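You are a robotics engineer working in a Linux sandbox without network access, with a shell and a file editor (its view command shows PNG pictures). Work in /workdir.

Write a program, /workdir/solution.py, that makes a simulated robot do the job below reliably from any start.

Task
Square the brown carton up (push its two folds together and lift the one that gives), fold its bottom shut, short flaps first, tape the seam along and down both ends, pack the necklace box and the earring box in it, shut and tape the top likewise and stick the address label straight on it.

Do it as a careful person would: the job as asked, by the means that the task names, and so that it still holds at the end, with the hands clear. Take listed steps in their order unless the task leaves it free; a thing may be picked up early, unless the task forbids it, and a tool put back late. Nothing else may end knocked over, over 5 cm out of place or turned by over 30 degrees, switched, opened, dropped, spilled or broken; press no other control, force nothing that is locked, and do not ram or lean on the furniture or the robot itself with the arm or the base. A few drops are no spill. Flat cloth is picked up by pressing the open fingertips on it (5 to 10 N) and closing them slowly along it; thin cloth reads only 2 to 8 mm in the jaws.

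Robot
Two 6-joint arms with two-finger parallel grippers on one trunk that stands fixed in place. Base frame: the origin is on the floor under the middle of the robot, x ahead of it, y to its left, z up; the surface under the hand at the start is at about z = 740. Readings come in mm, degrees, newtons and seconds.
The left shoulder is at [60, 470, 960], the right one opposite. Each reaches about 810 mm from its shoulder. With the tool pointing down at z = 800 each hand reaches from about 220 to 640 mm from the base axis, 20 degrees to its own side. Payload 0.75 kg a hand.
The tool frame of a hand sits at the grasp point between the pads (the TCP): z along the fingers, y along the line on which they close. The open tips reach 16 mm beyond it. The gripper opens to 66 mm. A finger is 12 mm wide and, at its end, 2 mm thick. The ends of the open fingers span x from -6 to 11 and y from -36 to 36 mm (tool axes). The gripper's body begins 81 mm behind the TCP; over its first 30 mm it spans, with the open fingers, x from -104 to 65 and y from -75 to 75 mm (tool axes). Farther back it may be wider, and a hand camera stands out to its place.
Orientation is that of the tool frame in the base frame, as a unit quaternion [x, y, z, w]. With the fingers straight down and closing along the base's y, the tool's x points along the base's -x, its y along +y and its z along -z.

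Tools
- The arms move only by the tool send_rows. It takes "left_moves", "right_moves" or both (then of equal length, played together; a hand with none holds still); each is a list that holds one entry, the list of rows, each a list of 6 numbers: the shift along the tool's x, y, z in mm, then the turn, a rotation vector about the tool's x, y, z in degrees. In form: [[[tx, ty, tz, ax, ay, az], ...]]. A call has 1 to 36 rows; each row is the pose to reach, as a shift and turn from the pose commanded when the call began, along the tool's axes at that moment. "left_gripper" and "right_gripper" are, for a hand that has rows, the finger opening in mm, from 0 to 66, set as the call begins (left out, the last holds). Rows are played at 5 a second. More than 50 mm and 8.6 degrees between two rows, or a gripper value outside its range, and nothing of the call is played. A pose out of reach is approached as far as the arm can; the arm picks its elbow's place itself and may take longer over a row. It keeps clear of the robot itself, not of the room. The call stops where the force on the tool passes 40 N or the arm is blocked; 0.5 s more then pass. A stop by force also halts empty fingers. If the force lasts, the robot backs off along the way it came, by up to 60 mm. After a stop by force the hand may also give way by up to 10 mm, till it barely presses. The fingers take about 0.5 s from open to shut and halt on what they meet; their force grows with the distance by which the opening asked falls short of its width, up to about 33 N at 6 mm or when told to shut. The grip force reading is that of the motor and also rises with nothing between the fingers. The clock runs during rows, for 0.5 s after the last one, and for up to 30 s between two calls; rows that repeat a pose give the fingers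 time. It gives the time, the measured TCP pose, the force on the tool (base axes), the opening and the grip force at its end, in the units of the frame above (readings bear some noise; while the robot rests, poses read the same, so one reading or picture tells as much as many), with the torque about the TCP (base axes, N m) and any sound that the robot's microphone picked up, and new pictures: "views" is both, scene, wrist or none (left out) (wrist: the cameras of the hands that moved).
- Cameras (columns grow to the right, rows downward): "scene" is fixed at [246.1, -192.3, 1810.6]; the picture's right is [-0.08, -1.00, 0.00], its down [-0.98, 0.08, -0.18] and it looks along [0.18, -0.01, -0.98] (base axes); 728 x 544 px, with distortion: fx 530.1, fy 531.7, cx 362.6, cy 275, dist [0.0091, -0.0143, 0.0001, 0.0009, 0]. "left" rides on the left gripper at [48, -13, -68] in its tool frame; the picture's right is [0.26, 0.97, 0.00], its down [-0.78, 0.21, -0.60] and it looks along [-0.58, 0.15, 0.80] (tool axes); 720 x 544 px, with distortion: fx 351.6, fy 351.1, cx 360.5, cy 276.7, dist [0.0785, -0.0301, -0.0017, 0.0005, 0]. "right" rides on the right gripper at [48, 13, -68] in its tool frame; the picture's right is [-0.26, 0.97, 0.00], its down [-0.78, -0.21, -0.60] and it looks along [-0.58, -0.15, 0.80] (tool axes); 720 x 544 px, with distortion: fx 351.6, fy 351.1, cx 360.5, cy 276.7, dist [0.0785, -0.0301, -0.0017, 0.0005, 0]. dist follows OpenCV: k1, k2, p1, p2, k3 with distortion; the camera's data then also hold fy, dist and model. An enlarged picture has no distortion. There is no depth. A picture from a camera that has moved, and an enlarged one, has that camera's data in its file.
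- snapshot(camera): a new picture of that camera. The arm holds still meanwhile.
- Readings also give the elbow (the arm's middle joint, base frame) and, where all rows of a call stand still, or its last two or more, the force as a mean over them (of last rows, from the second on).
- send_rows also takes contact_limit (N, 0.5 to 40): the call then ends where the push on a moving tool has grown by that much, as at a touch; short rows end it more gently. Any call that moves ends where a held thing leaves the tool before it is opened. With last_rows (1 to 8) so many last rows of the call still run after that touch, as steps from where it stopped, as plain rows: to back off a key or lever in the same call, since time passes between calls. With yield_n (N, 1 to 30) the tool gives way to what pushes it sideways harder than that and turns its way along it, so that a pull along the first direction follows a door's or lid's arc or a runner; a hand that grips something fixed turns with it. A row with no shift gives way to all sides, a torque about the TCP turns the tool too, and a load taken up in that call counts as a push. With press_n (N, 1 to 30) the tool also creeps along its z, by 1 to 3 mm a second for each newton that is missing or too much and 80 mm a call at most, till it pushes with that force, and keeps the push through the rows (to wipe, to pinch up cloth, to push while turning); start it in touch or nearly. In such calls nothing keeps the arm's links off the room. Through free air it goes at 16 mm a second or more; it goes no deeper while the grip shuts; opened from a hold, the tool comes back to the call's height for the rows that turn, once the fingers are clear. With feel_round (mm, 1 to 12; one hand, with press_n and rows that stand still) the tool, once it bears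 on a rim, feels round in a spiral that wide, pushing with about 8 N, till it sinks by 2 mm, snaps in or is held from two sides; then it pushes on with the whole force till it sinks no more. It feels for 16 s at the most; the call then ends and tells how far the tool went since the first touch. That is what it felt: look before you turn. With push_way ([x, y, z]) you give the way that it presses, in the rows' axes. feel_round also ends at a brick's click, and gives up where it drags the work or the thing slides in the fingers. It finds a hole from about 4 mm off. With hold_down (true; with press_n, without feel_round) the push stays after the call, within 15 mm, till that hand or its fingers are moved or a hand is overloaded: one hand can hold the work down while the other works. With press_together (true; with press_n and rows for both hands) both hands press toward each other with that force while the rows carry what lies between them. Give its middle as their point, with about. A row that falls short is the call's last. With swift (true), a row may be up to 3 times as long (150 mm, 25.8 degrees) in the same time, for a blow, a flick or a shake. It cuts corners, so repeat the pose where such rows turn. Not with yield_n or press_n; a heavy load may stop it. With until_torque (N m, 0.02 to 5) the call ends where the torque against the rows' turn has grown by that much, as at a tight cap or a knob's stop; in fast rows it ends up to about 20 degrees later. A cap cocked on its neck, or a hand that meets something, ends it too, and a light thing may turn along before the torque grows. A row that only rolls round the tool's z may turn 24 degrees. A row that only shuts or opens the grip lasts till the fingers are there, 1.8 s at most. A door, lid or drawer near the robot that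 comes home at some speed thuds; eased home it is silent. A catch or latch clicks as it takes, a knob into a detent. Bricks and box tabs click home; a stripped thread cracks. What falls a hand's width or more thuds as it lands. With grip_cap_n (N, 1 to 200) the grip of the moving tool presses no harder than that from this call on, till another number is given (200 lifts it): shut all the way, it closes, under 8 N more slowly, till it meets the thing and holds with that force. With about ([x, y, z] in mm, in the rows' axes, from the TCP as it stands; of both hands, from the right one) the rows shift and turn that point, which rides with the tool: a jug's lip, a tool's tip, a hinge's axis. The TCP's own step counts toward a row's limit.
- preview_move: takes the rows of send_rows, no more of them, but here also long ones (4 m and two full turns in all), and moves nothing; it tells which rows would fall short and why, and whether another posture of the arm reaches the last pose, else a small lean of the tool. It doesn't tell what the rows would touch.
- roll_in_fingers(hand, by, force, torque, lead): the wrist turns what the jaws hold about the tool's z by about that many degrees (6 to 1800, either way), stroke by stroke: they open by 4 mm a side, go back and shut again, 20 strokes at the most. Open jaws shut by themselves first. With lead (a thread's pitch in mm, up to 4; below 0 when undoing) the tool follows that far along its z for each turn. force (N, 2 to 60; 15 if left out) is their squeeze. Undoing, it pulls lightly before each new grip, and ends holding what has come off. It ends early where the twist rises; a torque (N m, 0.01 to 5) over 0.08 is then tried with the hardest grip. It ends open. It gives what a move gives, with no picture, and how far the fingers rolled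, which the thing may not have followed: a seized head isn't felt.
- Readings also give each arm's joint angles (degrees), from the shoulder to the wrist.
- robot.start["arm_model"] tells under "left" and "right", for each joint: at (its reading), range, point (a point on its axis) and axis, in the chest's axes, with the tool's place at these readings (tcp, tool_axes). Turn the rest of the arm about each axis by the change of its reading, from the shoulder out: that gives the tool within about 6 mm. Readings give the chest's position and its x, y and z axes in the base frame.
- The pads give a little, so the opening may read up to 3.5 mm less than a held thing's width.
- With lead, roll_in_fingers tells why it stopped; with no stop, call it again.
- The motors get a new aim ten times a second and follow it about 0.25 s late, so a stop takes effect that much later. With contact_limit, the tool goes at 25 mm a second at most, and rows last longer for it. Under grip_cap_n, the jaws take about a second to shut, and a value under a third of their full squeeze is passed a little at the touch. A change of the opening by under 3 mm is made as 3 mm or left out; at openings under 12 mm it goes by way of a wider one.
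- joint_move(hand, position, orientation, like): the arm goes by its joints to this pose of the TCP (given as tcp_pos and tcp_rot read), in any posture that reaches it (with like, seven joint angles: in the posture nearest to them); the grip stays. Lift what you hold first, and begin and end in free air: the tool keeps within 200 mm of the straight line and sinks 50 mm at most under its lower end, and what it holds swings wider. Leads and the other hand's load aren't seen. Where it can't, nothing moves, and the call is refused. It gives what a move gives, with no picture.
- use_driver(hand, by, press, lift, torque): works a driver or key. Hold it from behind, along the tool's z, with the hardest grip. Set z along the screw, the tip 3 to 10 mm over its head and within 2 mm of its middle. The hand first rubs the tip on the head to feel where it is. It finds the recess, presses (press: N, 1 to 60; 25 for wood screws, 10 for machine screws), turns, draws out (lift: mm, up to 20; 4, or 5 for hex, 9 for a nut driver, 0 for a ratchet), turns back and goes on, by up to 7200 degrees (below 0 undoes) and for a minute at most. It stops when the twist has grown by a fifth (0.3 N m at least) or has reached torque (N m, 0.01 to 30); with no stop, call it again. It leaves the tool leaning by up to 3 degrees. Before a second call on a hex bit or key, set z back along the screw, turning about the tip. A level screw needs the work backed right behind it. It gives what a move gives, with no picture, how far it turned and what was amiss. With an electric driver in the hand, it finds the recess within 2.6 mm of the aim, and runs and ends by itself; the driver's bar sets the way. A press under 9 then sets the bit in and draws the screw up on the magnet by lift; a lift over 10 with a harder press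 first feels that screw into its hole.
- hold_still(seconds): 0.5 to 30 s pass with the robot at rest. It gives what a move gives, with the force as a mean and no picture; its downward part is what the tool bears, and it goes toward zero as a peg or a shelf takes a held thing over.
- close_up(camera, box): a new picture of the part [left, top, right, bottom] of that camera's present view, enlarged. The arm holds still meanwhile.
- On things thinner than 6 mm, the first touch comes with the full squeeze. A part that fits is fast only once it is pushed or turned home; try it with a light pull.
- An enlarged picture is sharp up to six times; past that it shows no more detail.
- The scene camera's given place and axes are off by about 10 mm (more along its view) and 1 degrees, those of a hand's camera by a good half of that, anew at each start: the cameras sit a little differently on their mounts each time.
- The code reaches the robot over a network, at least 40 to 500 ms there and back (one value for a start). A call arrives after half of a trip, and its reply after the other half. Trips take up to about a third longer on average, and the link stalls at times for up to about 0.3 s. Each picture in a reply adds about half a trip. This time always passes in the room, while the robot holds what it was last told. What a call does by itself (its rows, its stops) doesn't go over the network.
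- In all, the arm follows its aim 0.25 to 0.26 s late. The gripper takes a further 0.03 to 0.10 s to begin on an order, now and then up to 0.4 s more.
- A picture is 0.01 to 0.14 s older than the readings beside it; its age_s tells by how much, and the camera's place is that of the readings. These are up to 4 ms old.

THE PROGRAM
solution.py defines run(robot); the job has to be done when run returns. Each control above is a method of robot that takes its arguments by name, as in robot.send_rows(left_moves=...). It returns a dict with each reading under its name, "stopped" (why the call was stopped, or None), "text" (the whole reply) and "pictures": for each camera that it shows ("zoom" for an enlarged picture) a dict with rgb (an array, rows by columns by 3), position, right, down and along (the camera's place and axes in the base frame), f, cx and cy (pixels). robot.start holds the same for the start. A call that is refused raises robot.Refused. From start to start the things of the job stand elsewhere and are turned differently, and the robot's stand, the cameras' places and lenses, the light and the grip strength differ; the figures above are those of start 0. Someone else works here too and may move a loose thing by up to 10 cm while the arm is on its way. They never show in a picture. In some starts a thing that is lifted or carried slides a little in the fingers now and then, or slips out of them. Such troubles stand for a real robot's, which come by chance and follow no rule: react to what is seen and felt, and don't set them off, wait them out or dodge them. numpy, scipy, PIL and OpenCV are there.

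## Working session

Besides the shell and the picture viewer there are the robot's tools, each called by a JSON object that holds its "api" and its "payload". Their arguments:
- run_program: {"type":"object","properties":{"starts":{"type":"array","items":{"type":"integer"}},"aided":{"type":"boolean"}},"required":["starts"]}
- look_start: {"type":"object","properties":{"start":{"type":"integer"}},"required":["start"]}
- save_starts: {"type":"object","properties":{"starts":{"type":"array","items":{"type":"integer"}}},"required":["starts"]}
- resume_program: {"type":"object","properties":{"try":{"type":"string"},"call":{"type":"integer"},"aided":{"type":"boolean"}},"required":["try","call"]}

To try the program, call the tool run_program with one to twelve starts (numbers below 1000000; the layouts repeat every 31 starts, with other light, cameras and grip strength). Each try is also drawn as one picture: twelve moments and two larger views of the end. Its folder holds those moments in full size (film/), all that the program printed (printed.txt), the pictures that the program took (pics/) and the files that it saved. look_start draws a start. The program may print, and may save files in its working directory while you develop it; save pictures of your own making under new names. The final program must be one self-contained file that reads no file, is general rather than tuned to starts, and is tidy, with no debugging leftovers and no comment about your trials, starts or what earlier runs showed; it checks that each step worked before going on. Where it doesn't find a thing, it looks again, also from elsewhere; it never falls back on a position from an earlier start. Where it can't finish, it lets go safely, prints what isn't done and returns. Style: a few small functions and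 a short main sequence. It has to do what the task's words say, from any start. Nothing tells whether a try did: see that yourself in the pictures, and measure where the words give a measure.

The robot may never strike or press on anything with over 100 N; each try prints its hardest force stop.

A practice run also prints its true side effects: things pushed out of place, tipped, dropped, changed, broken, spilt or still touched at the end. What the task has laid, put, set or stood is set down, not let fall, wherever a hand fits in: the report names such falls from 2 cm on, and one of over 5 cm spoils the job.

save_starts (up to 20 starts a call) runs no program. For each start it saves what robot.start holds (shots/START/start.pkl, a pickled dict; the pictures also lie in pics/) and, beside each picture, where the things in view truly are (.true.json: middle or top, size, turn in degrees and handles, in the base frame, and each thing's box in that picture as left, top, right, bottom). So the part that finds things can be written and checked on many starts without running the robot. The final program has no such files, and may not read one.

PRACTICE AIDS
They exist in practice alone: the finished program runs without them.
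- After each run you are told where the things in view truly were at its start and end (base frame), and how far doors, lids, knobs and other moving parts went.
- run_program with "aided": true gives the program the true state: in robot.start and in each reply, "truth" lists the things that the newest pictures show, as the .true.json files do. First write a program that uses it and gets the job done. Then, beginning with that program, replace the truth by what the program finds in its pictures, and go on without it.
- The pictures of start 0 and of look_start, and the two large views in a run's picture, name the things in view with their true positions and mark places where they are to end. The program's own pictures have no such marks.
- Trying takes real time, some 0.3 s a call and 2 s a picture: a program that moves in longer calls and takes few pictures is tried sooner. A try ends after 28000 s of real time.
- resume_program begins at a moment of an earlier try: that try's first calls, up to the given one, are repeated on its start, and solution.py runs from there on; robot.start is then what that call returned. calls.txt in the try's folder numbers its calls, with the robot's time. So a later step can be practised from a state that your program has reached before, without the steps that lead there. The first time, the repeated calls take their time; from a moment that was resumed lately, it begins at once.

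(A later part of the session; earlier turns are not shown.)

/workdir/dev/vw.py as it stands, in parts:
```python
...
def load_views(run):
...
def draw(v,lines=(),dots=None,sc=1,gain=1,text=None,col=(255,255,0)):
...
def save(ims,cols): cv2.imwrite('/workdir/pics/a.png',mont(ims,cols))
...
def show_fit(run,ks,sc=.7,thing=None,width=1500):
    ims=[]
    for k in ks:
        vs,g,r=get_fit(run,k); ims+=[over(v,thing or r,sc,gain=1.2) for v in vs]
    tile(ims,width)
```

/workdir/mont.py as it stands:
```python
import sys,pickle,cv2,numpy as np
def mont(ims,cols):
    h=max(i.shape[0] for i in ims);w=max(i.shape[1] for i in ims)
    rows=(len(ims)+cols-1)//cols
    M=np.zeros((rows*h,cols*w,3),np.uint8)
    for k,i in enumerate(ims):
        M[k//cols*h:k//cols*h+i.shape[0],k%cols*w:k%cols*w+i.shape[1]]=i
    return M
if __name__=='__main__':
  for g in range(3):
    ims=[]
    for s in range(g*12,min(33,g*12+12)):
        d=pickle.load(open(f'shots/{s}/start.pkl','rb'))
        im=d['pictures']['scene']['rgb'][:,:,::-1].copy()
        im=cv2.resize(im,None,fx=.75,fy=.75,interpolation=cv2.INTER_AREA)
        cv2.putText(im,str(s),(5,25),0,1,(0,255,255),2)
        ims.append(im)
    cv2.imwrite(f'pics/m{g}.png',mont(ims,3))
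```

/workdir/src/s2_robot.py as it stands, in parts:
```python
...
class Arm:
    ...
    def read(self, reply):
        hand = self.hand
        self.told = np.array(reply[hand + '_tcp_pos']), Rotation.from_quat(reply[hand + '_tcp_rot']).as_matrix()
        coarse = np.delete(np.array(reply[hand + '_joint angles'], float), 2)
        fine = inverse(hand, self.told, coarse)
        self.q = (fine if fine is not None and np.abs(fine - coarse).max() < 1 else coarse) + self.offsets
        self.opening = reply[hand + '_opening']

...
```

```bash
cd /workdir && cat src/s8_a_carton.py
```

```text
# ---------------------------------------------------------------- where to work

def clearance(things, room):
    return gaps(skin([box for thing in things for box in thing.boxes()], 40), room).min()


def lack(have, need):
    return max(0, need - have)


def elbow_room(hand, pose, opening, room, touching=False):
    """How far a hand in the pose keeps from the room, less what it lacks in reach and in its joints' play."""
    return max((clearances(hand, q, opening, room, None, touching).min() - lack(q[2], 30)
                - 3 * lack(min(joint_margin(q), q[4] - 10), 12) for q in postures(hand, *pose[:2])[:1]), default=-99)


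def blend(thing, place, shares=(0, .33, .66, 1), lift=0):
    """The thing on its way to a place."""
    step = np.r_[place[:2] - thing.place[:2], wrap(place[2] - thing.yaw)]
    return [thing.placed(thing.place + step * share, lift) for share in shares]


def near(thing, place, within, turn):
    return norm(thing.place[:2] - place[:2]) < within and abs(wrap(thing.yaw - place[2])) < turn


def cheapest(cost, ideal, weights, *ranges):
    """The place (x, y, yaw) from the ranges with the least sum of its cost and its weighted distance from the ideal."""
    places = np.array(list(itertools.product(*ranges)), float)
    distances, best = np.abs(places - ideal) @ weights, (np.inf, None)
    for k in np.argsort(distances):
        if distances[k] < best[0]:
            best = min(best, (distances[k] + cost(places[k]), k))
    return places[best[1]]


def choose_places(job):
    """Places for squaring the carton, for folding and taping it, for turning it over and for raising the tape gun."""
    flat, gun = job.carton, job.gun_home
    job.gun_rest = gun.placed((job.front + 250, job.left_edge - 925, 0))
    stays = job.things['label feeder'].boxes() + job.gun_rest.boxes() + [job.leaflet]
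    erect = flat.but(shear=90, R=np.eye(3)).resting()
    turns = somersault(erect.folded(range(4), 90), -1)

    def squaring(place):
        carton = flat.placed(place)
        hands = [elbow_room('left', anchor(carton, 18, 0, up), 0, stays) for up in (0, 50)] + [elbow_room('right', notch(carton, 2, 12), 66, stays)]
        return (3 * lack(min(hands), 12) + 4 * lack(clearance([carton, sheared(carton, 135)], stays), 20)
                + 2 * lack(anchor(carton, 0, 0)[0][0], job.front + 30) + 2 * lack(place[0], job.front + 100)
                + 2 * lack(720, norm(carton.at(-150, 0, 100)[:2] - shoulder('left')[:2])))

    def working(place):
        return 3 * lack(clearance([erect.placed(place)], stays), 40) + 3 * lack(place[0], job.front + 70)

    def packing(place):
        return working(place) + 4 * lack(622, norm(place[:2] - shoulder('left')[:2]))

    def turning(place):
        steps = [step.placed(place) for step in turns[::2]]
        hands = [elbow_room(hand, spindle(step, hand, 1, 0, 20), 66 * (hand == 'right'), stays) for hand in SIDE for step in steps[::5]]
        return 3 * lack(clearance(steps, stays), 25) + 3 * lack(min(hands), 10) + 3 * lack(place[0], job.front + 55)

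    def raising(place):
        return 4 * lack(clearance([gun.placed(place)], [job.leaflet]), 25) + lack(place[0], job.front + 150)

    job.squaring_place = cheapest(squaring, (465, -200, -90), (.4, .1, .6), range(405, 501, 15), range(-360, -60, 10), range(-100, -59, 10))
    if near(flat, np.array([462, -220, -88]), 150, 13) and 425 < flat.place[0] < 500 and squaring(flat.place) < 10:
        job.squaring_place = flat.place
    job.bottom_place = cheapest(working, (395, -85, -50), (1, .7, 4), range(355, 446, 10), range(-145, -20, 10), (-58, -50))
    job.top_place = cheapest(packing, (395, -40, -50), (1, .7, 4), range(345, 446, 10), range(-100, 0, 10), (-58, -50))
    job.turning_place = cheapest(turning, (410, -90, -86), (1, .3, 3), range(365, 456, 15), range(-210, -20, 15), (-86, -78))
    job.raising_place = cheapest(raising, (470, -460, 32), (1, 1, 1), range(410, 531, 15), range(-520, -440, 20), [32])
    square, turned = flat.placed(job.squaring_place), [step.placed(job.turning_place) for step in turns]
    hands = [('left', anchor(square, 10, 0), 0), ('right', notch(square, 2, 12), 66),
             ('left', spindle(turned[-1], 'left', 1, 0, 20), 0), ('right', spindle(turned[-1], 'right', 1, 0, 20), 66)]
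    cartons = blend(flat, job.squaring_place)[1:] + [sheared(square, 135)] + turned
    return ([box.grown(15) for carton in cartons for box in carton.boxes()]
            + [box.grown(15) for hand, pose, opening in hands for q in postures(hand, *pose[:2])[:1] for box in arm_boxes(hand, q, opening)]
            + [erect.placed(place).grown(45) for place in (job.bottom_place, job.top_place, job.turning_place)])


# ---------------------------------------------------------------- the two small boxes

def item_grip(item, height=0, lean=16):
    return item.at(-4, 0, item.half[2] - 1) + Z * height, item.R @ aimed(0, 90 - lean)


def pick_item(job, name, leans=(16,)):
    bot = job.bot

    def planner(item):
        options = {(turn, lean): [item_grip(item.placed(item.place + [0, 0, turn]), height, lean) for height in (70, 25, 0)]
                   for turn in (0, 180) for lean in leans}
        return [Plan('left', options, 66, job.room(name), cost=lambda _, lean: lean / 2)]

    item, plan = engage(job, name, planner)
    bot.go('left', plan.poses[1])
    bot.settle('left')
    bot.go('left', plan.poses[2], speed=8)
    bot.grip('left', 0)
    if abs(bot.left.opening + 2 - 2 * item.half[1]) > 5:
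        raise Trouble(f'the {name} is not between the fingers')
    item = job.things.pop(name).placed(item.place + [0, 0, plan.key[0]])
    bot.left.held = item.seen_from(*bot.left.pose)
    bot.go('left', plan.poses[0])


def holding(held, thing, height=0):
    """Tool pose that brings what is held to where the thing is, or above it."""
    R = thing.R @ held.R.T
    return thing.centre + Z * height - R @ held.centre, R


def set_item_down(job, keep_out):
    """Stand the box that the left hand holds on a free part of the table."""
    bot, held = job.bot, job.bot.left.held
    item = held.but(centre=Z * (TABLE + held.half[2]), R=np.eye(3))
    room = job.room()
    things = [box for thing in job.things.values() for box in thing.boxes()]

    def cost(place):
        there = item.placed(place)
        corners = there.skin()
        tight = (lack(clearance([there], keep_out), 5) + lack(clearance([there], things), 25)
                 + lack(corners[:, 0].min(), job.front - 8) + lack(job.left_edge + 15, corners[:, 1].max()))
        return 4 * tight + 2 * lack(min(elbow_room('left', pose, 66, room, True) for pose in (item_grip(there), holding(held, there))), 8)

    item = item.placed(cheapest(cost, (job.front + 110, job.left_edge - 50, -45), (.05, .05, .02),
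                                range(job.front + 20, 660, 20), range(0, job.left_edge, 15), (45, 0, -45, -90, -135)))
    plan = Plan('left', {(): [holding(held, item, height) for height in (70, 20, 0)]}, 50, room)
    travel(bot, 'left', plan.joints[0], room)
    bot.go('left', plan.poses[1])
    bot.settle('left')
    bot.go('left', plan.poses[2], speed=5)
    bot.grip('left', 66)
    bot.left.held = None
    leave(job, ['left'], item)


def clear_the_way(job, keep_out):
    """Move the tape gun and the small boxes aside if they lie where the carton or the hands will need room."""
    if clearance([job.things['tape gun']], keep_out) < 0:
        slide_gun(job, grip_gun(job), job.gun_rest.place)
        release_gun(job)
    job.gun_rest = job.things['tape gun']
    for name in sorted((item.name for item in ITEMS), key=lambda name: -job.things[name].centre[1]):
        if clearance([job.things[name]], keep_out) < -4:
            pick_item(job, name, (16, 32, 45))
            set_item_down(job, keep_out)


def pack_item(job, name, side):
    """Lay a box in the carton beside the seam. It goes in tilted, so that the gripper clears the flaps."""
    bot = job.bot
    pick_item(job, name)
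    held = bot.left.held

    def inside(carton):
        height = 2 * CARD + 1 + held.half[1] * sin(16) + held.half[2] * cos(16)
        return held.but(centre=carton.at(0, side * 29, height - TOP), R=carton.R @ rx(side * 16))

    def planner(carton):
        p, R = holding(held, inside(carton))
        poses = [(p + Z * 185, R @ ry(-14))] + [(p + Z * height, R) for height in (120, 40, 0)]
        return [Plan('left', {(): poses}, 50, job.room())]

    carton, plan = engage(job, 'carton', planner)
    bot.go('left', plan.poses[1])
    bot.settle('left')
    bot.go('left', *plan.poses[2:], speed=8)
    bot.grip('left', 60)
    bot.left.held = None
    p, R = plan.poses[-1]
    bot.go('left', (p - R[:, 2] * 15, R), plan.poses[2], plan.poses[0], speed=10)
    job.packed[name] = held.but(centre=np.array([0, side * 34, 2 * CARD + held.half[2] - TOP]), R=np.eye(3))
    job.withdraw()


# ---------------------------------------------------------------- squaring the carton and standing it up

def drag_flat(job, share=1):
    """Slide the flat carton to its place under two pressing fingertips, or as far as they reach."""
    bot, force = job.bot, 7

    def press(carton, hand, x, z, dip, roll, height=0, force=0):
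        point = np.r_[carton.at(x, 0, z)[:2], TABLE + 10 + height]
        return tip_at(point, aimed(heading(job.carton.at(x, 0, z) - shoulder(hand)), dip, roll), Z * force)

    def way(carton):
        return blend(carton, job.squaring_place, np.linspace(0, share, 4))

    def planner(carton):
        return [Plan(hand, {key: [press(carton, hand, *key, 40)] + [press(step, hand, *key) for step in way(carton)]
                            for key in itertools.product(xs, (-30, 30, -100, 100), (90, 75, 60, 50, 42), (0, 90, -90))},
                     0, job.room('carton'), cost=lambda x, z, dip, roll: (90 - dip) * (.3 if roll else .5) + abs(z) / 10)
                for hand, xs in (('left', (-150, -90, -50)), ('right', (150, 110)))]

    try:
        carton, *plans = engage(job, 'carton', planner)
    except NoWay:
        if share < .4:
            raise
        return drag_flat(job, share * .55)
    steps = way(carton)
    for part, *bearing in ((steps[:1], 2, 0), (steps[:1], 0, force), (steps[1:], 0, force), (steps[-1:], 0, 0)):
        bot.follow({plan.hand: [press(step, plan.hand, *plan.key, *bearing) for step in part] for plan in plans},
                   speed=7, turn=3)
    return leave(job, SIDE, steps[-1], height=50)


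def fold_frame(carton):
    """Middle of the lowest wall of a lying carton, on the table, and the way along it."""
    along = carton.R[:, 0]
    return np.r_[carton.centre[:2], TABLE] - along * WIDE / 2 * cos(carton.shear) + carton.R[:, 2] * 30, along


def sheared(carton, shear):
    """A lying carton at another shear, with its lowest wall where it was."""
    return carton.moved(carton.R[:, 0] * WIDE / 2 * (cos(shear) - cos(carton.shear)), np.eye(3)).but(shear=shear).resting()


def anchor(carton, gap, force, height=0):
    """Left fingertips on the table against the lower left fold."""
    origin, along = fold_frame(carton)
    return tip_at(origin - along * (LONG / 2 + 1 + gap) + Z * height, frame(along * sin(42) - Z * cos(42), along), -along * force)


def notch(carton, angle, gap=0, push=0, down=0):
    """Right hand, open, with the tip of its outer finger in the right fold, which has come round by the angle."""
    origin, along = fold_frame(carton)
    outward = along * cos(angle) + Z * sin(angle)
    point = origin + along * (LONG / 2 + gap) + Z * CARD + outward * WIDE
    return tip_at(point, frame(-along * sin(27) - Z * cos(27), -along), along * push + outward * down, -33)


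def square_up(job):
    """Push the folds together and lift the right one round, well past square, since the card springs back."""
    bot = job.bot

    def planner(carton):
        first, room = carton.shear, job.room('carton')
        lefts = [anchor(carton, 20, 0, 50), anchor(carton, 9, 0)]
        rights = [shifted(notch(carton, first, 13), Z * 50)] + [notch(carton, angle, 13) for angle in (first, 45, 90, 140)]
        return [Plan('left', {(): lefts}, 0, room), Plan('right', {(): rights}, 66, room)]

    carton, *plans = engage(job, 'carton', planner)
    first = carton.shear
    bot.follow({'left': [anchor(carton, 9, 0, 6), anchor(carton, 4, 0)],
                'right': [notch(carton, first, gap) for gap in (13, 6)]}, speed=6)
    bot.settle('right', .7)
    bot.follow({'left': [anchor(carton, 0, 1, -1)], 'right': [notch(carton, first, 0, 1)]}, speed=3)
    for angles, speed in (([first] + list(range(5, 16, 5)), 4), (range(22, 41, 9), 8), (range(50, 91, 10), 10)):
        angles = [angle for angle in angles if angle >= first]
        pushes = np.interp(angles, (15, 40, 90), (16, 7, 3))
        if angles:
            bot.follow({'left': [anchor(carton, 0, max(push, 7), -1) for push in pushes],
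                        'right': [notch(carton, angle, 0, push) for angle, push in zip(angles, pushes)]}, speed=speed)
    bot.go('right', notch(carton, 90, down=8))
    bot.go('left', anchor(carton, 15, 0, 10), anchor(carton, 25, 0, 60), anchor(carton, 80, 0, 130))
    bot.go('right', *(notch(carton, angle, down=8) for angle in range(100, 141, 10)), speed=8)
    bot.wait(5)
    bot.go('right', *(notch(carton, angle, down=(angle - 90) / 10) for angle in (130, 120, 110)), speed=8)
    bot.go('right', shifted(notch(carton, 110), Z * 30), speed=8)
    leave(job, ['right'], *(sheared(carton, shear) for shear in (92, 66, 40, 10)), height=40)


def flap_grip(carton, side, depth, along, slant, flip):
    """Jaws on the free edge of a long flap."""
    hinge, axes = carton.flap(side, carton.upper[side])
    return carton.at(*hinge + axes @ [0, along, FLAP - depth]), carton.R @ axes @ rx(slant) @ frame(-Z, X * flip)


def move_by_flap(job, side, ways, slants):
    """Take the carton by a long flap with the right hand and move it along the best of the ways."""
    bot = job.bot

    def planner(carton):
        room, options = job.room('carton'), {}
        for way in ways(carton):
            tight = 2 * lack(clearance(way[1:-1], room[len(SURROUNDINGS):]), 20)
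            for key in itertools.product((0, -20), slants, (1, -1)):
                options[(tight, way[-1], *key)] = ([flap_grip(way[0], side, -25, *key)] + [flap_grip(step, side, 11, *key) for step in way]
                                                   + [flap_grip(way[-1], side, -30, *key)])
        return [Plan('right', options, 44, room, cost=lambda tight, *_: tight)]

    carton, plan = engage(job, 'carton', planner)
    bot.go('right', plan.poses[1], speed=8)
    bot.settle('right')
    bot.grip('right', 0)
    if not 1 < bot.right.opening < 6:
        raise Trouble('the flap is not between the fingers')
    bot.go('right', *plan.poses[2:-2], speed=12)
    bot.go('right', plan.poses[-2], speed=6)
    bot.grip('right', 30)
    bot.go('right', plan.poses[-1], speed=10)
    leave(job, ['right'], plan.key[1], height=30)


def stand_up(job):
    """Tip the lying carton onto its top flaps."""
    def ways(carton):
        for x, y in itertools.product({max(x, job.front + 70) for x in (385, 415)}, (-110, -160, -220, -280)):
            yield [step.but(R=step.R @ rx(-angle)).placed(step.place, lift).folded([1], bend) for angle, lift, bend in
                   ((0, 0, -8), (10, 55, -4), (25, 100, 0), (45, 120, 0), (65, 120, 0), (90, 100, 0), (90, 47, 0))
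                   for step in blend(carton, np.array([x, y, max(carton.yaw, -88)]), [angle / 90])]

    move_by_flap(job, 1, ways, (-20, -10, 0, 10, 20))


def carry(job, place):
    move_by_flap(job, 3, lambda carton: [[carton] + blend(carton, place, lift=22) + [carton.placed(place)]], (-10, 0, 10, 20))


# ---------------------------------------------------------------- moving the carton between two hands

def clasp(job, way, grasp, keys, openings):
    """Press on both short walls and move the carton through the poses of a way."""
    bot = job.bot

    def planner(carton):
        steps = way(carton)
        stages = [(steps[0], 20)] + [(step, 0) for step in steps] + [(steps[-1], 20)]
        rooms = [job.room('carton') + step.boxes() for step, _ in stages]
        return [Plan(hand, {key: [grasp(step, hand, *key, gap) for step, gap in stages] for key in keys[hand]},
                     openings[hand], rooms) for hand in SIDE]

    carton, *plans = engage(job, 'carton', planner)
    steps = way(carton)
    for part, gap, force, speed in ((steps[:1], 3, 0, 6), (steps[:1], 0, 12, 6), (steps[1:-1], 0, 12, 9),
                                    (steps[-1:], 0, 12, 6), (steps[-1:], 0, 0, 6), (steps[-1:], 20, 0, 8)):
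        bot.follow({plan.hand: [grasp(step, plan.hand, *plan.key, gap, force) for step in part] for plan in plans},
                   speed=speed, turn=4)
    return steps[-1]


def on_end(carton, hand, R, z, gap, force):
    outward = -SIDE[hand] * carton.R[:, 0]
    return tip_at(carton.at(0, 0, z) + outward * (END + gap), R, outward * force)


def slide_shut(job, place):
    """Carry the carton level when its flaps give no hold."""
    def grasp(carton, hand, bearing, dip, roll, gap, force=0):
        return on_end(carton, hand, aimed(bearing, dip, roll), -5, gap + 3, force)

    keys = {hand: list(itertools.product(bearings, (35, 45, 55), (0, 180)))
            for hand, bearings in (('left', (-60, -75, -90)), ('right', (80, 95, 110)))}
    end = clasp(job, lambda carton: [carton] + blend(carton, place, lift=20) + [carton.placed(place)], grasp, keys,
                {'left': 0, 'right': 0})
    leave(job, SIDE, end)


def somersault(carton, way):
    return [carton.but(R=carton.R @ rx(way * angle)).resting().moved(Z * lift, np.eye(3)) for angle, lift in
            ((0, 0), (0, 15), (20, 18), (45, 20), (70, 40), (90, 60), (110, 50), (135, 35), (160, 30), (180, 25), (180, 0))]


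def spindle(carton, hand, flip, roll, gap, force=0):
    """The left fingertips as a fixed point to turn about; the open right hand as a chuck that turns the carton."""
    if hand == 'left':
        return on_end(carton, hand, aimed(carton.yaw, 13, roll), -13, gap + 3, force)
    tilt = np.interp(carton.R[2, 2], (-1, -.9, .7, 1), (-10, -4, 3, 15))
    return on_end(carton, hand, carton.R @ ry(-tilt) @ frame(-X, Y * flip), -13, gap + 5 * abs(sin(tilt)), force)


def turn_over(job):
    keys = {'left': [(1, 0), (1, 180)], 'right': [(1, 0), (-1, 0)]}
    end = clasp(job, lambda carton: somersault(carton, -1), spindle, keys, {'left': 0, 'right': 66})
    leave(job, SIDE, end.but(R=rz(end.yaw), upper=(0, 0, 0, 0), lower=(90, 90, 90, 90)))


# ---------------------------------------------------------------- folding the flaps

def push_plan(job, carton, hand, side, stages, bearings, dips, room=()):
    """Closed fingertips through stages (the flap's angle; out, along and up on it), clear of the other hand's half."""
    outward = carton.R @ carton.wall(side)[1][:, 0]
    room = job.room('carton') + [Box(carton.centre - outward * 100 + Z * 200, frame(outward, Z), (260, 400, 200)), *room]
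    first, last = stages[0][0], stages[-1][0]
    options = {(bearing, dip, roll): [tip_at(carton.on_flap(side, *stage), aimed(
        heading(-outward) + bearing, dip[0] + (dip[1] - dip[0]) * (stage[0] - first) / (last - first), roll)) for stage in stages]
        for bearing in bearings for dip in dips for roll in (0, 90, 180, -90)}
    return Plan(hand, options, 0, [room + carton.folded([side], stage[0]).boxes() for stage in stages])


def fold_plan(job, carton, hand, side, last, along=0, room=()):
    angles = np.linspace(min(carton.upper[side], 45), last, 8)
    stages = [(angles[0], 27, along, 55)] + [(angle, CARD / 2, along, 55) for angle in angles]
    dips = ((45, 60), (55, 70), (60, 80)) if last > 100 else ((35, 45), (45, 55), (55, 65))
    return push_plan(job, carton, hand, side, stages, (-40, -20, 0, 20, 40, 55, 70), dips, room)


def fold_short_flaps(job):
    carton, *plans = engage(job, 'carton', lambda carton: [fold_plan(job, carton, 'left', 2, 122), fold_plan(job, carton, 'right', 0, 122)])
    together(job, plans, slice(1, None), speed=8)
    leave(job, SIDE, carton.folded(SHORT_FLAPS, 62), height=80)


def crimp(job, side):
    """Squeeze a short flap down toward its wall till the crease has set."""
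    bot = job.bot

    def planner(carton):
        Q = carton.R @ rz(90 * side)
        options = {(y, lean, flip): [tip_at(carton.centre + Q @ [x, y, z], Q @ frame(-Z, X * flip) @ ry(-lean))
                                     for x, z in ((98, 109), (94, 16), (102, 16))]
                   for y in (-20, 0, 20) for lean in (0, 10, 20, -10, -20) for flip in (1, -1)}
        return [Plan('right', options, 66, job.room('carton') + carton.folded([side], None).boxes())]

    carton, plan = engage(job, 'carton', planner)
    bot.go('right', *plan.poses[1:], speed=10)
    bot.grip('right', 14)
    bot.wait(12)
    bot.grip('right', 66)
    leave(job, ['right'], carton.folded([side], 88), height=95)


def spread_long_flaps(job):
    """Bend the long flaps outward, to make room for the gripper."""
    def planner(carton):
        return [push_plan(job, carton, hand, side, [(first, -24, 0, 105), (first, -24, 0, 58)] + [
            (angle, -10, 0, 58) for angle in np.linspace(first, -48, 4)[1:]], range(-90, 91, 30), ((55, 55), (65, 65), (75, 75)))
            for hand, side in zip(SIDE, LONG_FLAPS) for first in [carton.upper[side]]]

    carton, *plans = engage(job, 'carton', planner)
    together(job, plans, slice(1, None), speed=8)
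    job.bot.follow({plan.hand: [shifted(plan.poses[-1], Z * 50 - carton.R[:, 1] * SIDE[plan.hand] * 12)] for plan in plans}, speed=10)
    leave(job, SIDE, carton.folded(LONG_FLAPS, -15), height=30)


def bear_down(job, force):
    """Have the left hand press on the carton where it is, and stay there."""
    p, R = job.bot.left.aim
    job.bot.go('left', (p, R, wrench(Z * force, R @ [4, 0, 16])), speed=4)
    job.bot.left.busy = True


def seam_plan(job, carton):
    """The open left hand comes in over the flap that has sprung up and lands astride the seam, clear of the gun's way."""
    carton = carton.folded(range(4), 90)
    room = job.room('carton') + carton.boxes() + gun_room(carton, (15, 66, 25), (15, 110, 25))
    return Plan('left', {(bearing, dip, roll): [tip_at(carton.at(-70, y, TOP + z), aimed(carton.yaw + bearing, dip, roll))
                                                for y, z in ((16, 77), (16, 47), (8, 22), (0, 0))]
                         for bearing in (0, -15, -30) for dip in (38, 45, 52, 60) for roll in (0, 180)}, 66, room)


def shut_long_flaps(job):
    """Fold both long flaps and leave the left hand holding them shut."""
    bot = job.bot

    def planner(carton):
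        return [fold_plan(job, carton, 'left', 1, 92), fold_plan(job, carton, 'right', 3, 92, 12, seam_plan(job, carton).boxes())]

    carton, *plans = engage(job, 'carton', planner)
    together(job, plans, slice(1, None), speed=8)
    bot.right.busy = True
    rise(bot, ['left'], 80)
    job.things['carton'] = carton.folded([0, 2, 3], 90).folded([1], 45)
    carton, plan = engage(job, 'carton', lambda carton: [seam_plan(job, carton)])
    bot.go('left', *plan.poses[1:], speed=8)
    bear_down(job, 13)
    bot.right.busy = False
    leave(job, ['right'], carton.folded(range(4), 90), height=80)
```

```bash
cd /workdir && cat src/s8_b_tape.py
```

```text
# ---------------------------------------------------------------- the tape gun

PADS = np.array([4, 0, 8.])
GUN_HELD = Gun().but(centre=PADS + ry(-53) @ [85, 18, 0], R=ry(-53))
AXLE = TOP + 12
WALL = END + 12


def gun_way(gun, raised, lean, height=0):
    """The right hand on the handle, with the gun raised by so many degrees about its roller."""
    R = gun.R @ ry(-lean) @ DOWN
    return gun.at(148, -18, -29) + gun.R @ ry(raised) @ [-233, 0, 29] - R @ PADS + Z * height, R


def grip_gun(job):
    """Take the lying gun by its handle."""
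    bot = job.bot
    gun, plan = engage(job, 'tape gun', lambda gun: [
        Plan('right', {(): [gun_way(gun, 0, 0, height) for height in (100, 35, 0)]}, 66, job.room('tape gun'))])
    bot.go('right', *plan.poses[1:])
    bot.settle('right')
    bot.grip('right', 0)
    bot.grip('right', 0)
    if not 18 < bot.right.opening < 27:
        raise Trouble('the handle is not between the fingers')
    return gun


def slide_gun(job, gun, place):
    job.bot.go('right', *(gun_way(step, 0, 0) for step in blend(gun, place)[1:]), speed=12, turn=4)
    gun = job.things['tape gun'] = gun.placed(place)
    return gun


def release_gun(job):
    job.bot.grip('right', 66)
    leave(job, ['right'], job.things['tape gun'], height=100)


def hanging(gun):
    """The right hand with the gun hanging upright above where it was raised."""
    return gun_way(gun, 62, 66, 110)[0], gun_way(gun, 0, 37)[1]


def take_gun(job):
    """Stand the gun up on its roller, so that it comes to hang in the fingers at a slant."""
    bot = job.bot
    gun = slide_gun(job, grip_gun(job), job.raising_place)
    bot.go('right', *(gun_way(gun, *step) for step in ((15, 20), (30, 55), (42, 80), (50, 78), (62, 66))), speed=12, turn=4)
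    bot.right.held = GUN_HELD
    del job.things['tape gun']
    bot.go('right', gun_way(gun, 62, 66, 50), hanging(gun), speed=10, turn=3)


def put_gun_down(job, place):
    bot, gun = job.bot, job.gun_home.placed(job.raising_place)
    bot.go('right', hanging(gun), gun_way(gun, 62, 66, 40), speed=15, turn=3)
    bot.go('right', gun_way(gun, 62, 66), speed=6)
    bot.right.held = None
    bot.go('right', *(gun_way(gun, *step) for step in ((50, 72), (38, 66), (26, 45), (13, 20), (0, 0))), speed=10, turn=4)
    slide_gun(job, gun, place)
    release_gun(job)


def see_gun_seat(job):
    """See how the gun has slid and turned in the plane between the fingers."""
    arm = job.bot.right
    gun = arm.held.moved(*arm.pose)
    plane = gun.centre, gun.R @ rx(-90)
    evidences = [evidence.seen_from(*plane) for evidence in job.look_at(gun)]
    gun = fit(evidences, gun.seen_from(*plane), 25, 15)
    if judge(evidences, gun.sketch(), gun.place)[0] < .1:
        raise Dropped('the tape gun is not seen in the hand')
    arm.held = gun.moved(*plane).seen_from(*arm.pose)


def roller_at(carton, held, x, z, tilt, y=0, force=(0, 0)):
    """Tool pose and load with the roller's axle at x, z of the carton, pushed back by a force along x and z."""
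    G, force = carton.R @ ry(tilt) @ np.column_stack([-Z, -X, Y]), carton.R @ [force[0], 0, force[1]]
    grip = held.R.T @ (PADS - held.centre)
    lever = G @ (ROLLER - grip)
    prying = (cross(lever, force) + cross(G @ (held.middle - grip), -Z * held.weight)) @ G[:, 2] / 1000
    R = G @ rz(-4.5 * np.tanh(prying / .9) - .3 * prying) @ held.R.T
    return carton.at(x, y, z) - lever - R @ PADS, R, wrench(force, lever + R @ PADS)


def gun_room(carton, *stations):
    return [box.moved(*roller_at(carton, GUN_HELD, *station)[:2]) for station in stations for box in GUN_HELD.boxes() + GRIPPER]


def roll(job, *stations, **pace):
    """Take the roller through stations. Gives how often tape was heard to come off."""
    bot, before = job.bot, len(job.bot.sounds)
    bot.go('right', *(roller_at(job.carton, bot.right.held, *station) for station in stations), **pace)
    return bot.sounds[before:].count('rip')


def roll_on_wall(job, way, heights, tilt):
    """Run the roller along a short wall, harder each time, till the tape is heard to come off."""
    heard = 0
    for force in (9.5, 11, 12.5):
        push = (0, (way * force, 0))
        heard += roll(job, (way * WALL, heights[0], tilt), (way * WALL, heights[0], tilt, *push), speed=5)
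        heard += roll(job, (way * WALL, heights[1], tilt, *push), (way * (WALL + 2), heights[1], tilt), speed=4)
        if heard >= 2:
            return
        roll(job, *((way * (WALL + 14), z, tilt) for z in heights[::-1]), speed=8)
    raise Trouble('no tape came off on the wall')


def roll_on_top(job, first, last, tilts):
    push = (0, (0, 9))
    heard = roll(job, (first, AXLE + 1, tilts[0]), (first, AXLE, tilts[0], *push), (last, AXLE, tilts[1], *push), speed=5)
    if heard < 3:
        raise Trouble('no tape came off on the seam')


def tape_far_half(job):
    """With the flaps held at the near end, tape from the middle of the seam on and down the far wall."""
    shut_long_flaps(job)
    take_gun(job)
    roll(job, (130, 110, 0, -230), (50, 100, 20, -90), (15, 95, 25), turn=3)
    job.bot.settle('right')
    see_gun_seat(job)
    job.measure(job.carton)
    roll_on_top(job, 15, 102, (25, 28))
    roll(job, (104, AXLE + 4, 30), (WALL + 2, AXLE + 2, 42), (WALL + 6, 46, 50), speed=6, turn=3)
    roll_on_wall(job, 1, (46, 2), 50)
    roll(job, (140, 5, 46), (145, 40, 36, -130), (130, 100, 15, -200), speed=10, turn=3)
    job.bot.left.busy = False
    leave(job, ['left'], job.carton, height=80)


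def steady_plan(job, carton):
    """The closed left hand on the flap beside the seam, clear of the gun's way up the near wall."""
    room = job.room() + gun_room(carton, (-140, 0, 0), (-122, 0, 8), (-122, 50, 8))
    return Plan('left', {(x, y, bearing, dip, turn): [tip_at(carton.at(x, y, TOP + z), aimed(carton.yaw + bearing, dip, turn)) for z in (32, 0)]
                         for x in (-50, -25, 0) for y in (25, 40, 55) for bearing in (-35, -50, -65) for dip in (35, 45, 55)
                         for turn in (0, 90, 180, -90)}, 0, room, cost=lambda x, y, *_: y / 2)


def tape_near_half(job):
    """Tape up the near wall and along the seam, onto the first piece."""
    bot = job.bot
    if not bot.right.held:
        take_gun(job)
    carton, plan = engage(job, 'carton', lambda carton: [steady_plan(job, carton)])
    bot.go('left', plan.poses[1], speed=6)
    bear_down(job, 20)
    roll(job, (-30, 90, 0, -140), (-155, 70, 0, -60), (-150, 5, 0), turn=3)
    bot.settle('right')
    see_gun_seat(job)
    roll_on_wall(job, -1, (4, 46), 2)
    roll(job, (-132, 50, 2), speed=4)
    bot.left.busy = False
    bot.go('left', plan.poses[0], shifted(plan.poses[0], carton.R @ [-30, 110, 40]), speed=12)
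    roll(job, (-135, 85, 8), speed=10)
    job.measure(carton)
    roll(job, (-88, 85, 10), speed=10)
    bot.settle('right')
    roll_on_top(job, -88, 30, (10, 15))
    roll(job, (30, AXLE + 4, 15), (40, 100, 15), (130, 100, 0, -230), speed=12, turn=3)


# ---------------------------------------------------------------- the label

def label_grip(label, bearing, dip, turn, gap=0, height=0):
    """The left fingers above and below the free end of a label that lies level."""
    R = label.R @ ry(dip) @ aimed(bearing, 0, turn)
    return tip_at(label.at(-35, -bearing * .3, height) - R[:, 2] * gap, R)


def stick_label(job):
    """Peel the label off, hold it over its flap, dab its far end down, let go of it and dab the rest down."""
    bot = job.bot

    def goal(carton):
        return Box(carton.at(0, 38, TOP), carton.R, (90, 60, 0))

    def planner(feeder):
        return [Plan('left', {key: [label_grip(feeder, key[0], 15, key[1], *back) for back in ((40, 0), (0, 0), (0, 15), (10, 60))]
                              + [label_grip(goal(job.carton), key[0], 24, key[1], 0, height) for height in (74, 8)]
                              for key in itertools.product((-45, -30, -15), (90, -90))}, 30, job.room(),
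                     cost=lambda bearing, _: bearing / 5)]

    feeder, plan = engage(job, 'label feeder', planner)
    bearing, turn = plan.key
    bot.go('left', plan.poses[1], speed=6)
    bot.settle('left', .8)
    bot.grip('left', 0)
    bot.go('left', plan.poses[2], speed=4)
    bot.go('left', plan.poses[3], speed=8)
    bot.left.busy = True
    carton, plan = engage(job, 'carton', lambda carton: [Plan('left', {(): [
        label_grip(goal(carton), bearing, 24, turn, 0, height) for height in (74, 38, 18, 8)]}, 0, job.room())])
    for pose in plan.poses[1:]:
        bot.go('left', pose, speed=5)
        bot.settle('left')
    label, room = goal(carton), job.room()
    dabs = Plan('right', {key: [tip_at(label.at(x, 0, z), aimed(*key)) for x, z in ((30, 33), (30, 3), (-38, 3))]
                          for key in itertools.product((20, 40, 60, 80), (60, 70, 80), (0, 90, 180, -90))},
                0, [room + bulk(bot.left)] * 2 + [room])

    def dab(x, *stages):
        bot.go('right', *(tip_at(label.at(x, 0, z), aimed(*dabs.key), Z * force) for z, force in stages), speed=7)

    travel(bot, 'right', dabs.joints[0], room, 0)
    dab(30, (5, 0), (0, 6))
    bot.right.busy = True
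    bot.grip('left', 10)
    back = -label.R @ rz(bearing) @ X
    bot.go('left', shifted(plan.poses[-1], back * 25), speed=4)
    bot.go('left', shifted(plan.poses[-1], back * 70 + Z * 40), speed=8)
    bot.left.busy = False
    job.withdraw()
    dab(30, (17, 0))
    for x in (38, 15, 0, -14, -28, -38):
        dab(x, (17, 0), (5, 0), (0, 6), (17, 0))
    bot.right.busy = False
    leave(job, ['right'], carton, height=90)
```

```bash
cd /workdir && cat dev/vw.py && ls runs | tail -8 && cat runs/089_start13/log.txt | cut -c1-190 | tail -60
```

```text
import sys,glob,pickle,cv2
sys.path.insert(0,'/workdir')
from mont import mont
import re,json
for f in sorted(glob.glob('/workdir/src/s[0-9]_*.py')): exec(compile(open(f).read(),f,'exec'))
np.set_printoptions(precision=1, suppress=True, linewidth=200)
def load_views(run):
    d=glob.glob(f'/workdir/runs/{run}')[0]; L=pickle.load(open(d+'/views.pkl','rb'))
    fs=sorted(glob.glob(d+'/pics/*.png'),key=lambda f:int(f.split('/')[-1].split('_')[0]))
    fs=[f for f in fs if not f.split('/')[-1].startswith('000')][-len(L):] if len(L) else []
    out=[]
    for f,s in zip(fs,L):
        v=View.__new__(View); vars(v).update(s); v.file=f; v.rgb=np.ascontiguousarray(cv2.imread(f)[...,::-1]); out.append(v)
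        j=json.load(open(f[:-4]+'.json')) if not hasattr(v,'lens') else None
        if j is None: v.K=np.array([[v.focal[0],0,v.middle[0]],[0,v.focal[1],v.middle[1]],Z])
        else: v.lens=np.array(j.get('dist',np.zeros(5)),float)
        v.rgb=cv2.undistort(v.rgb,v.K,v.lens)
        assert f.endswith(('zoom' if v.zoom else v.camera)+'.png'),(f,v.camera)
    return out
def draw(v,lines=(),dots=None,sc=1,gain=1,text=None,col=(255,255,0)):
    im=cv2.convertScaleAbs(cv2.resize(v.rgb[...,::-1],None,fx=sc,fy=sc,interpolation=cv2.INTER_AREA if sc<1 else cv2.INTER_CUBIC),alpha=gain)
    for L in lines:
        uv=(v.pixels(np.array(L,float))+.5)*sc-.5
        if np.abs(uv).max()<5e3: cv2.polylines(im,[np.round(uv*8).astype(np.int32)],False,col,1,cv2.LINE_AA,3)
    if dots is not None:
        for u in np.round((v.pixels(dots)+.5)*sc-.5).astype(int): cv2.circle(im,tuple(int(x) for x in u),1,col,-1)
    if text is not None: cv2.putText(im,str(text),(4,16),0,.55,(0,255,255),2)
    return im
def save(ims,cols): cv2.imwrite('/workdir/pics/a.png',mont(ims,cols))
def all_truth(views):
    T={}
    for v in views: T.update(v.truth)
    return T
def over(v,thing,sc=1,crop=True,gain=1,pad=15):
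    pts,kinds,w=thing.sketch().marks(v,thing.place); P=pts[kinds<DIRECTIONS]
    im=cv2.convertScaleAbs(cv2.resize(v.rgb[...,::-1],None,fx=sc,fy=sc,interpolation=cv2.INTER_AREA if sc<1 else cv2.INTER_CUBIC),alpha=gain)
    uv=np.round((v.pixels(P)+.5)*sc-.5).astype(int); ok=(uv>=0).all(1)&(uv<im.shape[1::-1]).all(1)
    for u in uv[ok]: cv2.rectangle(im,(int(u[0]),int(u[1])),(int(u[0])+1,int(u[1])+1),(255,255,0),-1)
    if crop and ok.any(): lo=np.maximum(uv[ok].min(0)-pad,0); hi=uv[ok].max(0)+pad; im=im[lo[1]:hi[1],lo[0]:hi[0]]
    return im
def tile(ims,width=1500):
    rows=[[]]
    for im in ims:
        if sum(i.shape[1]+4 for i in rows[-1])+im.shape[1]>width and rows[-1]: rows.append([])
        rows[-1].append(im)
    out=np.zeros((sum(max(i.shape[0] for i in r)+4 for r in rows),max(sum(i.shape[1]+4 for i in r) for r in rows),3),np.uint8); y=0
    for r in rows:
        x=0
        for i in r: out[y:y+i.shape[0],x:x+i.shape[1]]=i; x+=i.shape[1]+4
        y+=max(i.shape[0] for i in r)+4
    cv2.imwrite('/workdir/pics/a.png',out)
def thaw(o):
    if isinstance(o, dict) and '__c' in o:
        c = globals()[o['__c']]; n = c.__new__(c); vars(n).update(thaw(o['v'])); return n
    if isinstance(o, dict): return {k: thaw(v) for k, v in o.items()}
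    if isinstance(o, list): return [thaw(v) for v in o]
    return o
_V={}
def get_fit(run,k):
    if run not in _V: _V.clear(); _V[run]=load_views(run),pickle.load(open(f'/workdir/runs/{run}/fits.pkl','rb'))
    V,F=_V[run]; idx,g,r,reach,turn,who=F[k]
    return [V[i] for i in idx if i>=0],thaw(g),thaw(r)
def show_fit(run,ks,sc=.7,thing=None,width=1500):
    ims=[]
    for k in ks:
        vs,g,r=get_fit(run,k); ims+=[over(v,thing or r,sc,gain=1.2) for v in vs]
    tile(ims,width)
087_start5
087_start9
088_start5
088_start7
089_start0
089_start13
089_start5
089_start7
64 98s     plan pick_item l 19 (0,16)
68 149s   F10 engage<pick_item earrin [355. 167. -33.] q0.63 s2.4 rls err [-5.6 -1.2  1.7]
72 155s SET_ITEM_DOWN
72 155s     plan set_item_down l 22 ()
83 171s   F11 leave<set_item_down earrin [414. 209.   0.] q0.64 s2.0 rs err [-3.5  0.6  1. ]
83 171s PICK_ITEM necklace box
83 171s     plan pick_item l -4 (180,16)
87 176s   F12 engage<pick_item neckla [466.  39.  52.] q0.64 s1.7 rls err [-2.2  3.4  0.3]
94 187s SET_ITEM_DOWN
94 187s     plan set_item_down l 15 ()
105 203s   F13 leave<set_item_down neckla [312. 186. -90.] q0.63 s2.0 rs err [-3.4 -4.1  1. ]
105 203s == 2 square the carton
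105 203s SQUARE_UP
105 203s     plan square_up l 13 ()
105 203s     plan square_up r 19 ()
110 216s   F14 engage<square_up carton [ 429. -233.  -87.] q0.26 s2.1 rls err [-1.5 -0.3 -0.1] yaw 0.1 tilt 0 shear 2/2.0 flaps [0, 0, 0, 0]/[0, 0, 0, 0]
128 265s   F15 leave<square_up carton [ 423. -169.  -87.] q0.24 s2.6 rls err [-2.6 -1.1 -0.2] yaw 0.6 tilt 0 shear 92/None flaps [0, 0, 0, 0]/[0, 0, -, -]
128 265s == 3 fold the bottom
128 265s STAND_UP
128 265s     plan move_by_flap r -2 (0,0,-20,-1)
133 284s   F16 engage<move_by_flap carton [ 423. -169.  -87.] q0.30 s2.2 rls err [-2.9 -1.3 -0.3] yaw 0.6 tilt 0 shear 92/90.6 flaps [0, 0, 0, 0]/[0, 0, 0, 1]
145 306s   F17 leave<move_by_flap carton [ 391. -276.  -88.] q0.34 s2.1 rls err [ 0.   1.1 -0.5] yaw -0.3 tilt 90 shear 92/89.0 flaps [0, 0, 0, 0]/[0, 0, 0, 1]
145 306s CARRY
145 306s     plan move_by_flap r 26 (0,-20,0,1)
149 312s   F18 engage<move_by_flap carton [ 391. -282.  -87.] q0.33 s1.5 rls err [-0.3 -4.8 -0.5] yaw 0.9 tilt 90 shear 92/89.0 flaps [0, 0, -3, 0]/[0, 0, 0, 1]
162 334s   F19 leave<move_by_flap carton [386. -88. -51.] q0.26 s2.7 rls err [-2.8 -0.1 -0.5] yaw -1.3 tilt 90 shear 92/None flaps [0, 0, 0, 0]/[0, -, 0, 0]
162 334s FOLD_SHORT_FLAPS
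162 334s     plan fold_short_flaps l -1 (0,[55,70],-90)
162 334s     plan fold_short_flaps r -1 (0,[45,60],90)
167 348s   F20 engage<fold_short_flaps carton [387. -89. -49.] q0.39 s1.9 rls err [-2.1 -0.4 -0.5] yaw 0.6 tilt 90 shear 90/88.9 flaps [0, 0, 0, 0]/[0, 0, 0, 0]
174 368s   F21 leave<fold_short_flaps carton [387. -93. -49.] q0.31 s2.8 rls err [-3.3 -1.9 -0.5] yaw 0.3 tilt 90 shear 90/None flaps [62, 0, 59, 3]/[60, -, 60, 0]
174 368s CRIMP 0
174 368s     plan crimp r 12 (20,10,-1)
178 375s   F22 engage<crimp carton [387. -93. -49.] q0.35 s1.9 rls err [-4.5 -1.2 -0.5] yaw -0.1 tilt 90 shear 90/89.0 flaps [62, 0, 62, 3]/[60, 0, 60, 0]
187 403s   F23 leave<crimp carton [ 392. -103.  -49.] q0.30 s2.8 rls err [-3.8 -2.3 -0.5] yaw -0.1 tilt 90 shear 90/None flaps [106, 0, 59, 3]/[97, 0, 60, 0]
187 403s CRIMP 2
187 403s     plan crimp r 12 (-20,10,1)
191 411s   F24 engage<crimp carton [ 393. -103.  -49.] q0.35 s1.7 rls err [-4.2 -1.7 -0.5] yaw 0.2 tilt 90 shear 90/88.1 flaps [106, 0, 59, 3]/[97, 0, 60, 0]
200 440s   F25 leave<crimp carton [392. -98. -46.] q0.26 s2.9 rls err [-1.8 -3.3 -0.5] yaw 0.8 tilt 90 shear 90/None flaps [100, 0, 97, 3]/[96, -, 97, 0]
200 440s == 4 tape the far half of the bottom
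200 440s SHUT_LONG_FLAPS
200 440s     plan shut_long_flaps l 12 (40,[35,45],180)
200 440s     plan seam_plan l 13 (0,45,180)
200 440s     plan shut_long_flaps r 11 (40,[35,45],180)
205 458s   F26 engage<shut_long_flaps carton [391. -96. -47.] q0.26 s1.8 rls err [-4.8 -0.8 -0.5] yaw 0.4 tilt 90 shear 90/87.4 flaps [106, 0, 97, 3]/[96, 0, 97, 0]
207 468s     plan seam_plan l 13 (0,45,180)
214 482s   F27 engage<shut_long_flaps carton [389. -95. -47.] q0.23 s1.7 rls err [-3.8  1.3 -0.5] yaw 0.4 tilt 90 shear 90/88.1 flaps [96, 42, 99, 90]/[96, 40, 96, 90]
221 499s   F28 leave<shut_long_flaps carton [388. -95. -47.] q0.17 s2.2 rls err [-3.5  2.7 -1. ] yaw -0.3 tilt 90 shear 90/88.2 flaps [93, 92, 90, 87]/[96, 90, 96, 91]
221 499s GRIP_GUN
221 499s     plan grip_gun r 29 ()
224 506s   F29 engage<grip_gun tape g [ 534. -556.   -6.] q0.41 s1.7 rs err [-6.1  0.6  1.2]
236 536s   seat [10.3  0.  14.6] turn 3.9 q0.38 s1.2 err in gun [ 6.2  5.4 -0.7] truth 123.0 86 [939.0, 1272.0]
238 536s   F31 tape_far_half carton [391. -98. -47.] q0.27 s0.6 ls err [-0.1 -1.9 -1.5] yaw 0.0 tilt 90 shear 90/88.3 flaps [93, 92, 90, 92]/[96, 90, 96, 91]
239 546s     roll (102, 64.25) rips 3 e [ 1.6 -1.9 -9.2]
241 554s     roll (120.5, 46) rips 0 e [-8.4 -2.1  4.8]
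244 562s     roll (120.5, 46) rips 0 e [-10.6  -1.4   5.9]
251 582s   F32 leave<tape_far_half carton [388. -91. -46.] q0.22 s1.9 rls err [-4.2 -0.8 -0.5] yaw -0.0 tilt 90 shear 90/None flaps [93, 92, 90, 92]/[96, 90, 96, 90]
251 582s == 5 tape the near half of the bottom
251 582s     plan steady_plan l 5 (0,25,-50,55,-90)
255 592s   F33 engage<tape_near_half carton [389. -90. -46.] q0.06 s1.1 rls err [-3.9  1.3 -0.5] yaw 0.3 tilt 90 shear 90/88.3 flaps [93, 92, 90, 92]/[96, 90, 96, 90]
```

```bash
cd /workdir && cat > /tmp/a.py <<'E'
exec(open('/workdir/dev/vw.py').read())
show_fit('089_start13',[33,32],.68)
E
python3 /tmp/a.py; python3 - <<'E'
import pickle
for r in (0,5,7,13):
    c=pickle.load(open(f'/workdir/runs/089_start{r}/cps.pkl','rb')); k=sorted(c)[1]; j=c[k][2]; print(r,j['front'],j['left_edge'])
L=pickle.load(open('/workdir/dev/layouts.pkl','rb')); print(type(L)); print([ (i,{k:v for k,v in L[i].items() if k in('front','left','left_edge')}) for i in (0,5,7,13)] if isinstance(L[0],dict) else L[0])
E
```

```text
0 238 247
5 244 304
7 367 352
13 292 253
<class 'dict'>
[(0, {'front': np.int64(250), 'left': np.int64(244)}), (5, {'front': np.int64(244), 'left': np.int64(295)}), (7, {'front': np.int64(385), 'left': np.int64(364)}), (13, {'front': np.int64(307), 'left': np.int64(280)})]
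```

View /workdir/pics/a.png

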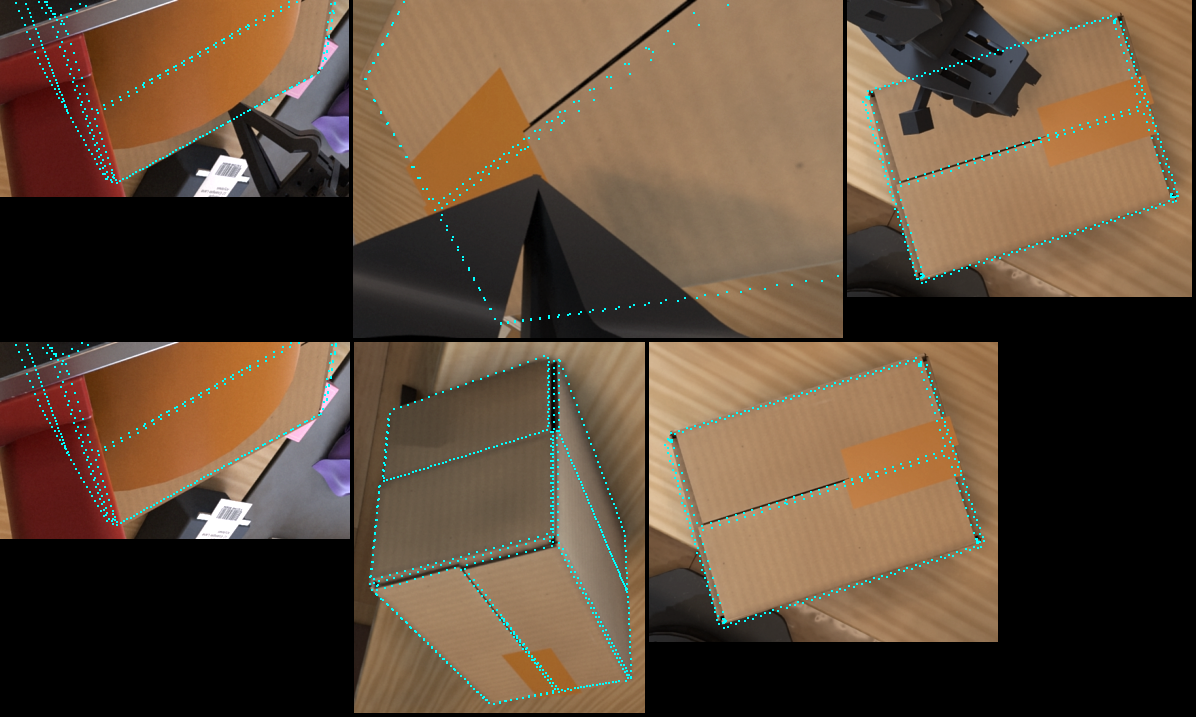

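```bash
cd /workdir && cat > /tmp/a.py <<'E'
exec(open('/workdir/dev/vw.py').read())
ims=[]
for r in (7,13):
    V=load_views(f'089_start{r}'); c=pickle.load(open(f'/workdir/runs/089_start{r}/cps.pkl','rb')); j=c[sorted(c)[1]][2]; f,l=j['front'],j['left_edge']
    k=[i for i,v in enumerate(V) if v.camera=='scene' and not v.zoom][1]
    for v in V[k:k+3]: ims.append(draw(v,[[(f,y,740) for y in range(-600,400,50)],[(x,l,740) for x in range(200,800,50)]],sc=.65,gain=1.2,text=f'{r} {f} {l}'))
save(ims,3)
E
python3 /tmp/a.py
```

```text
(no output)
```

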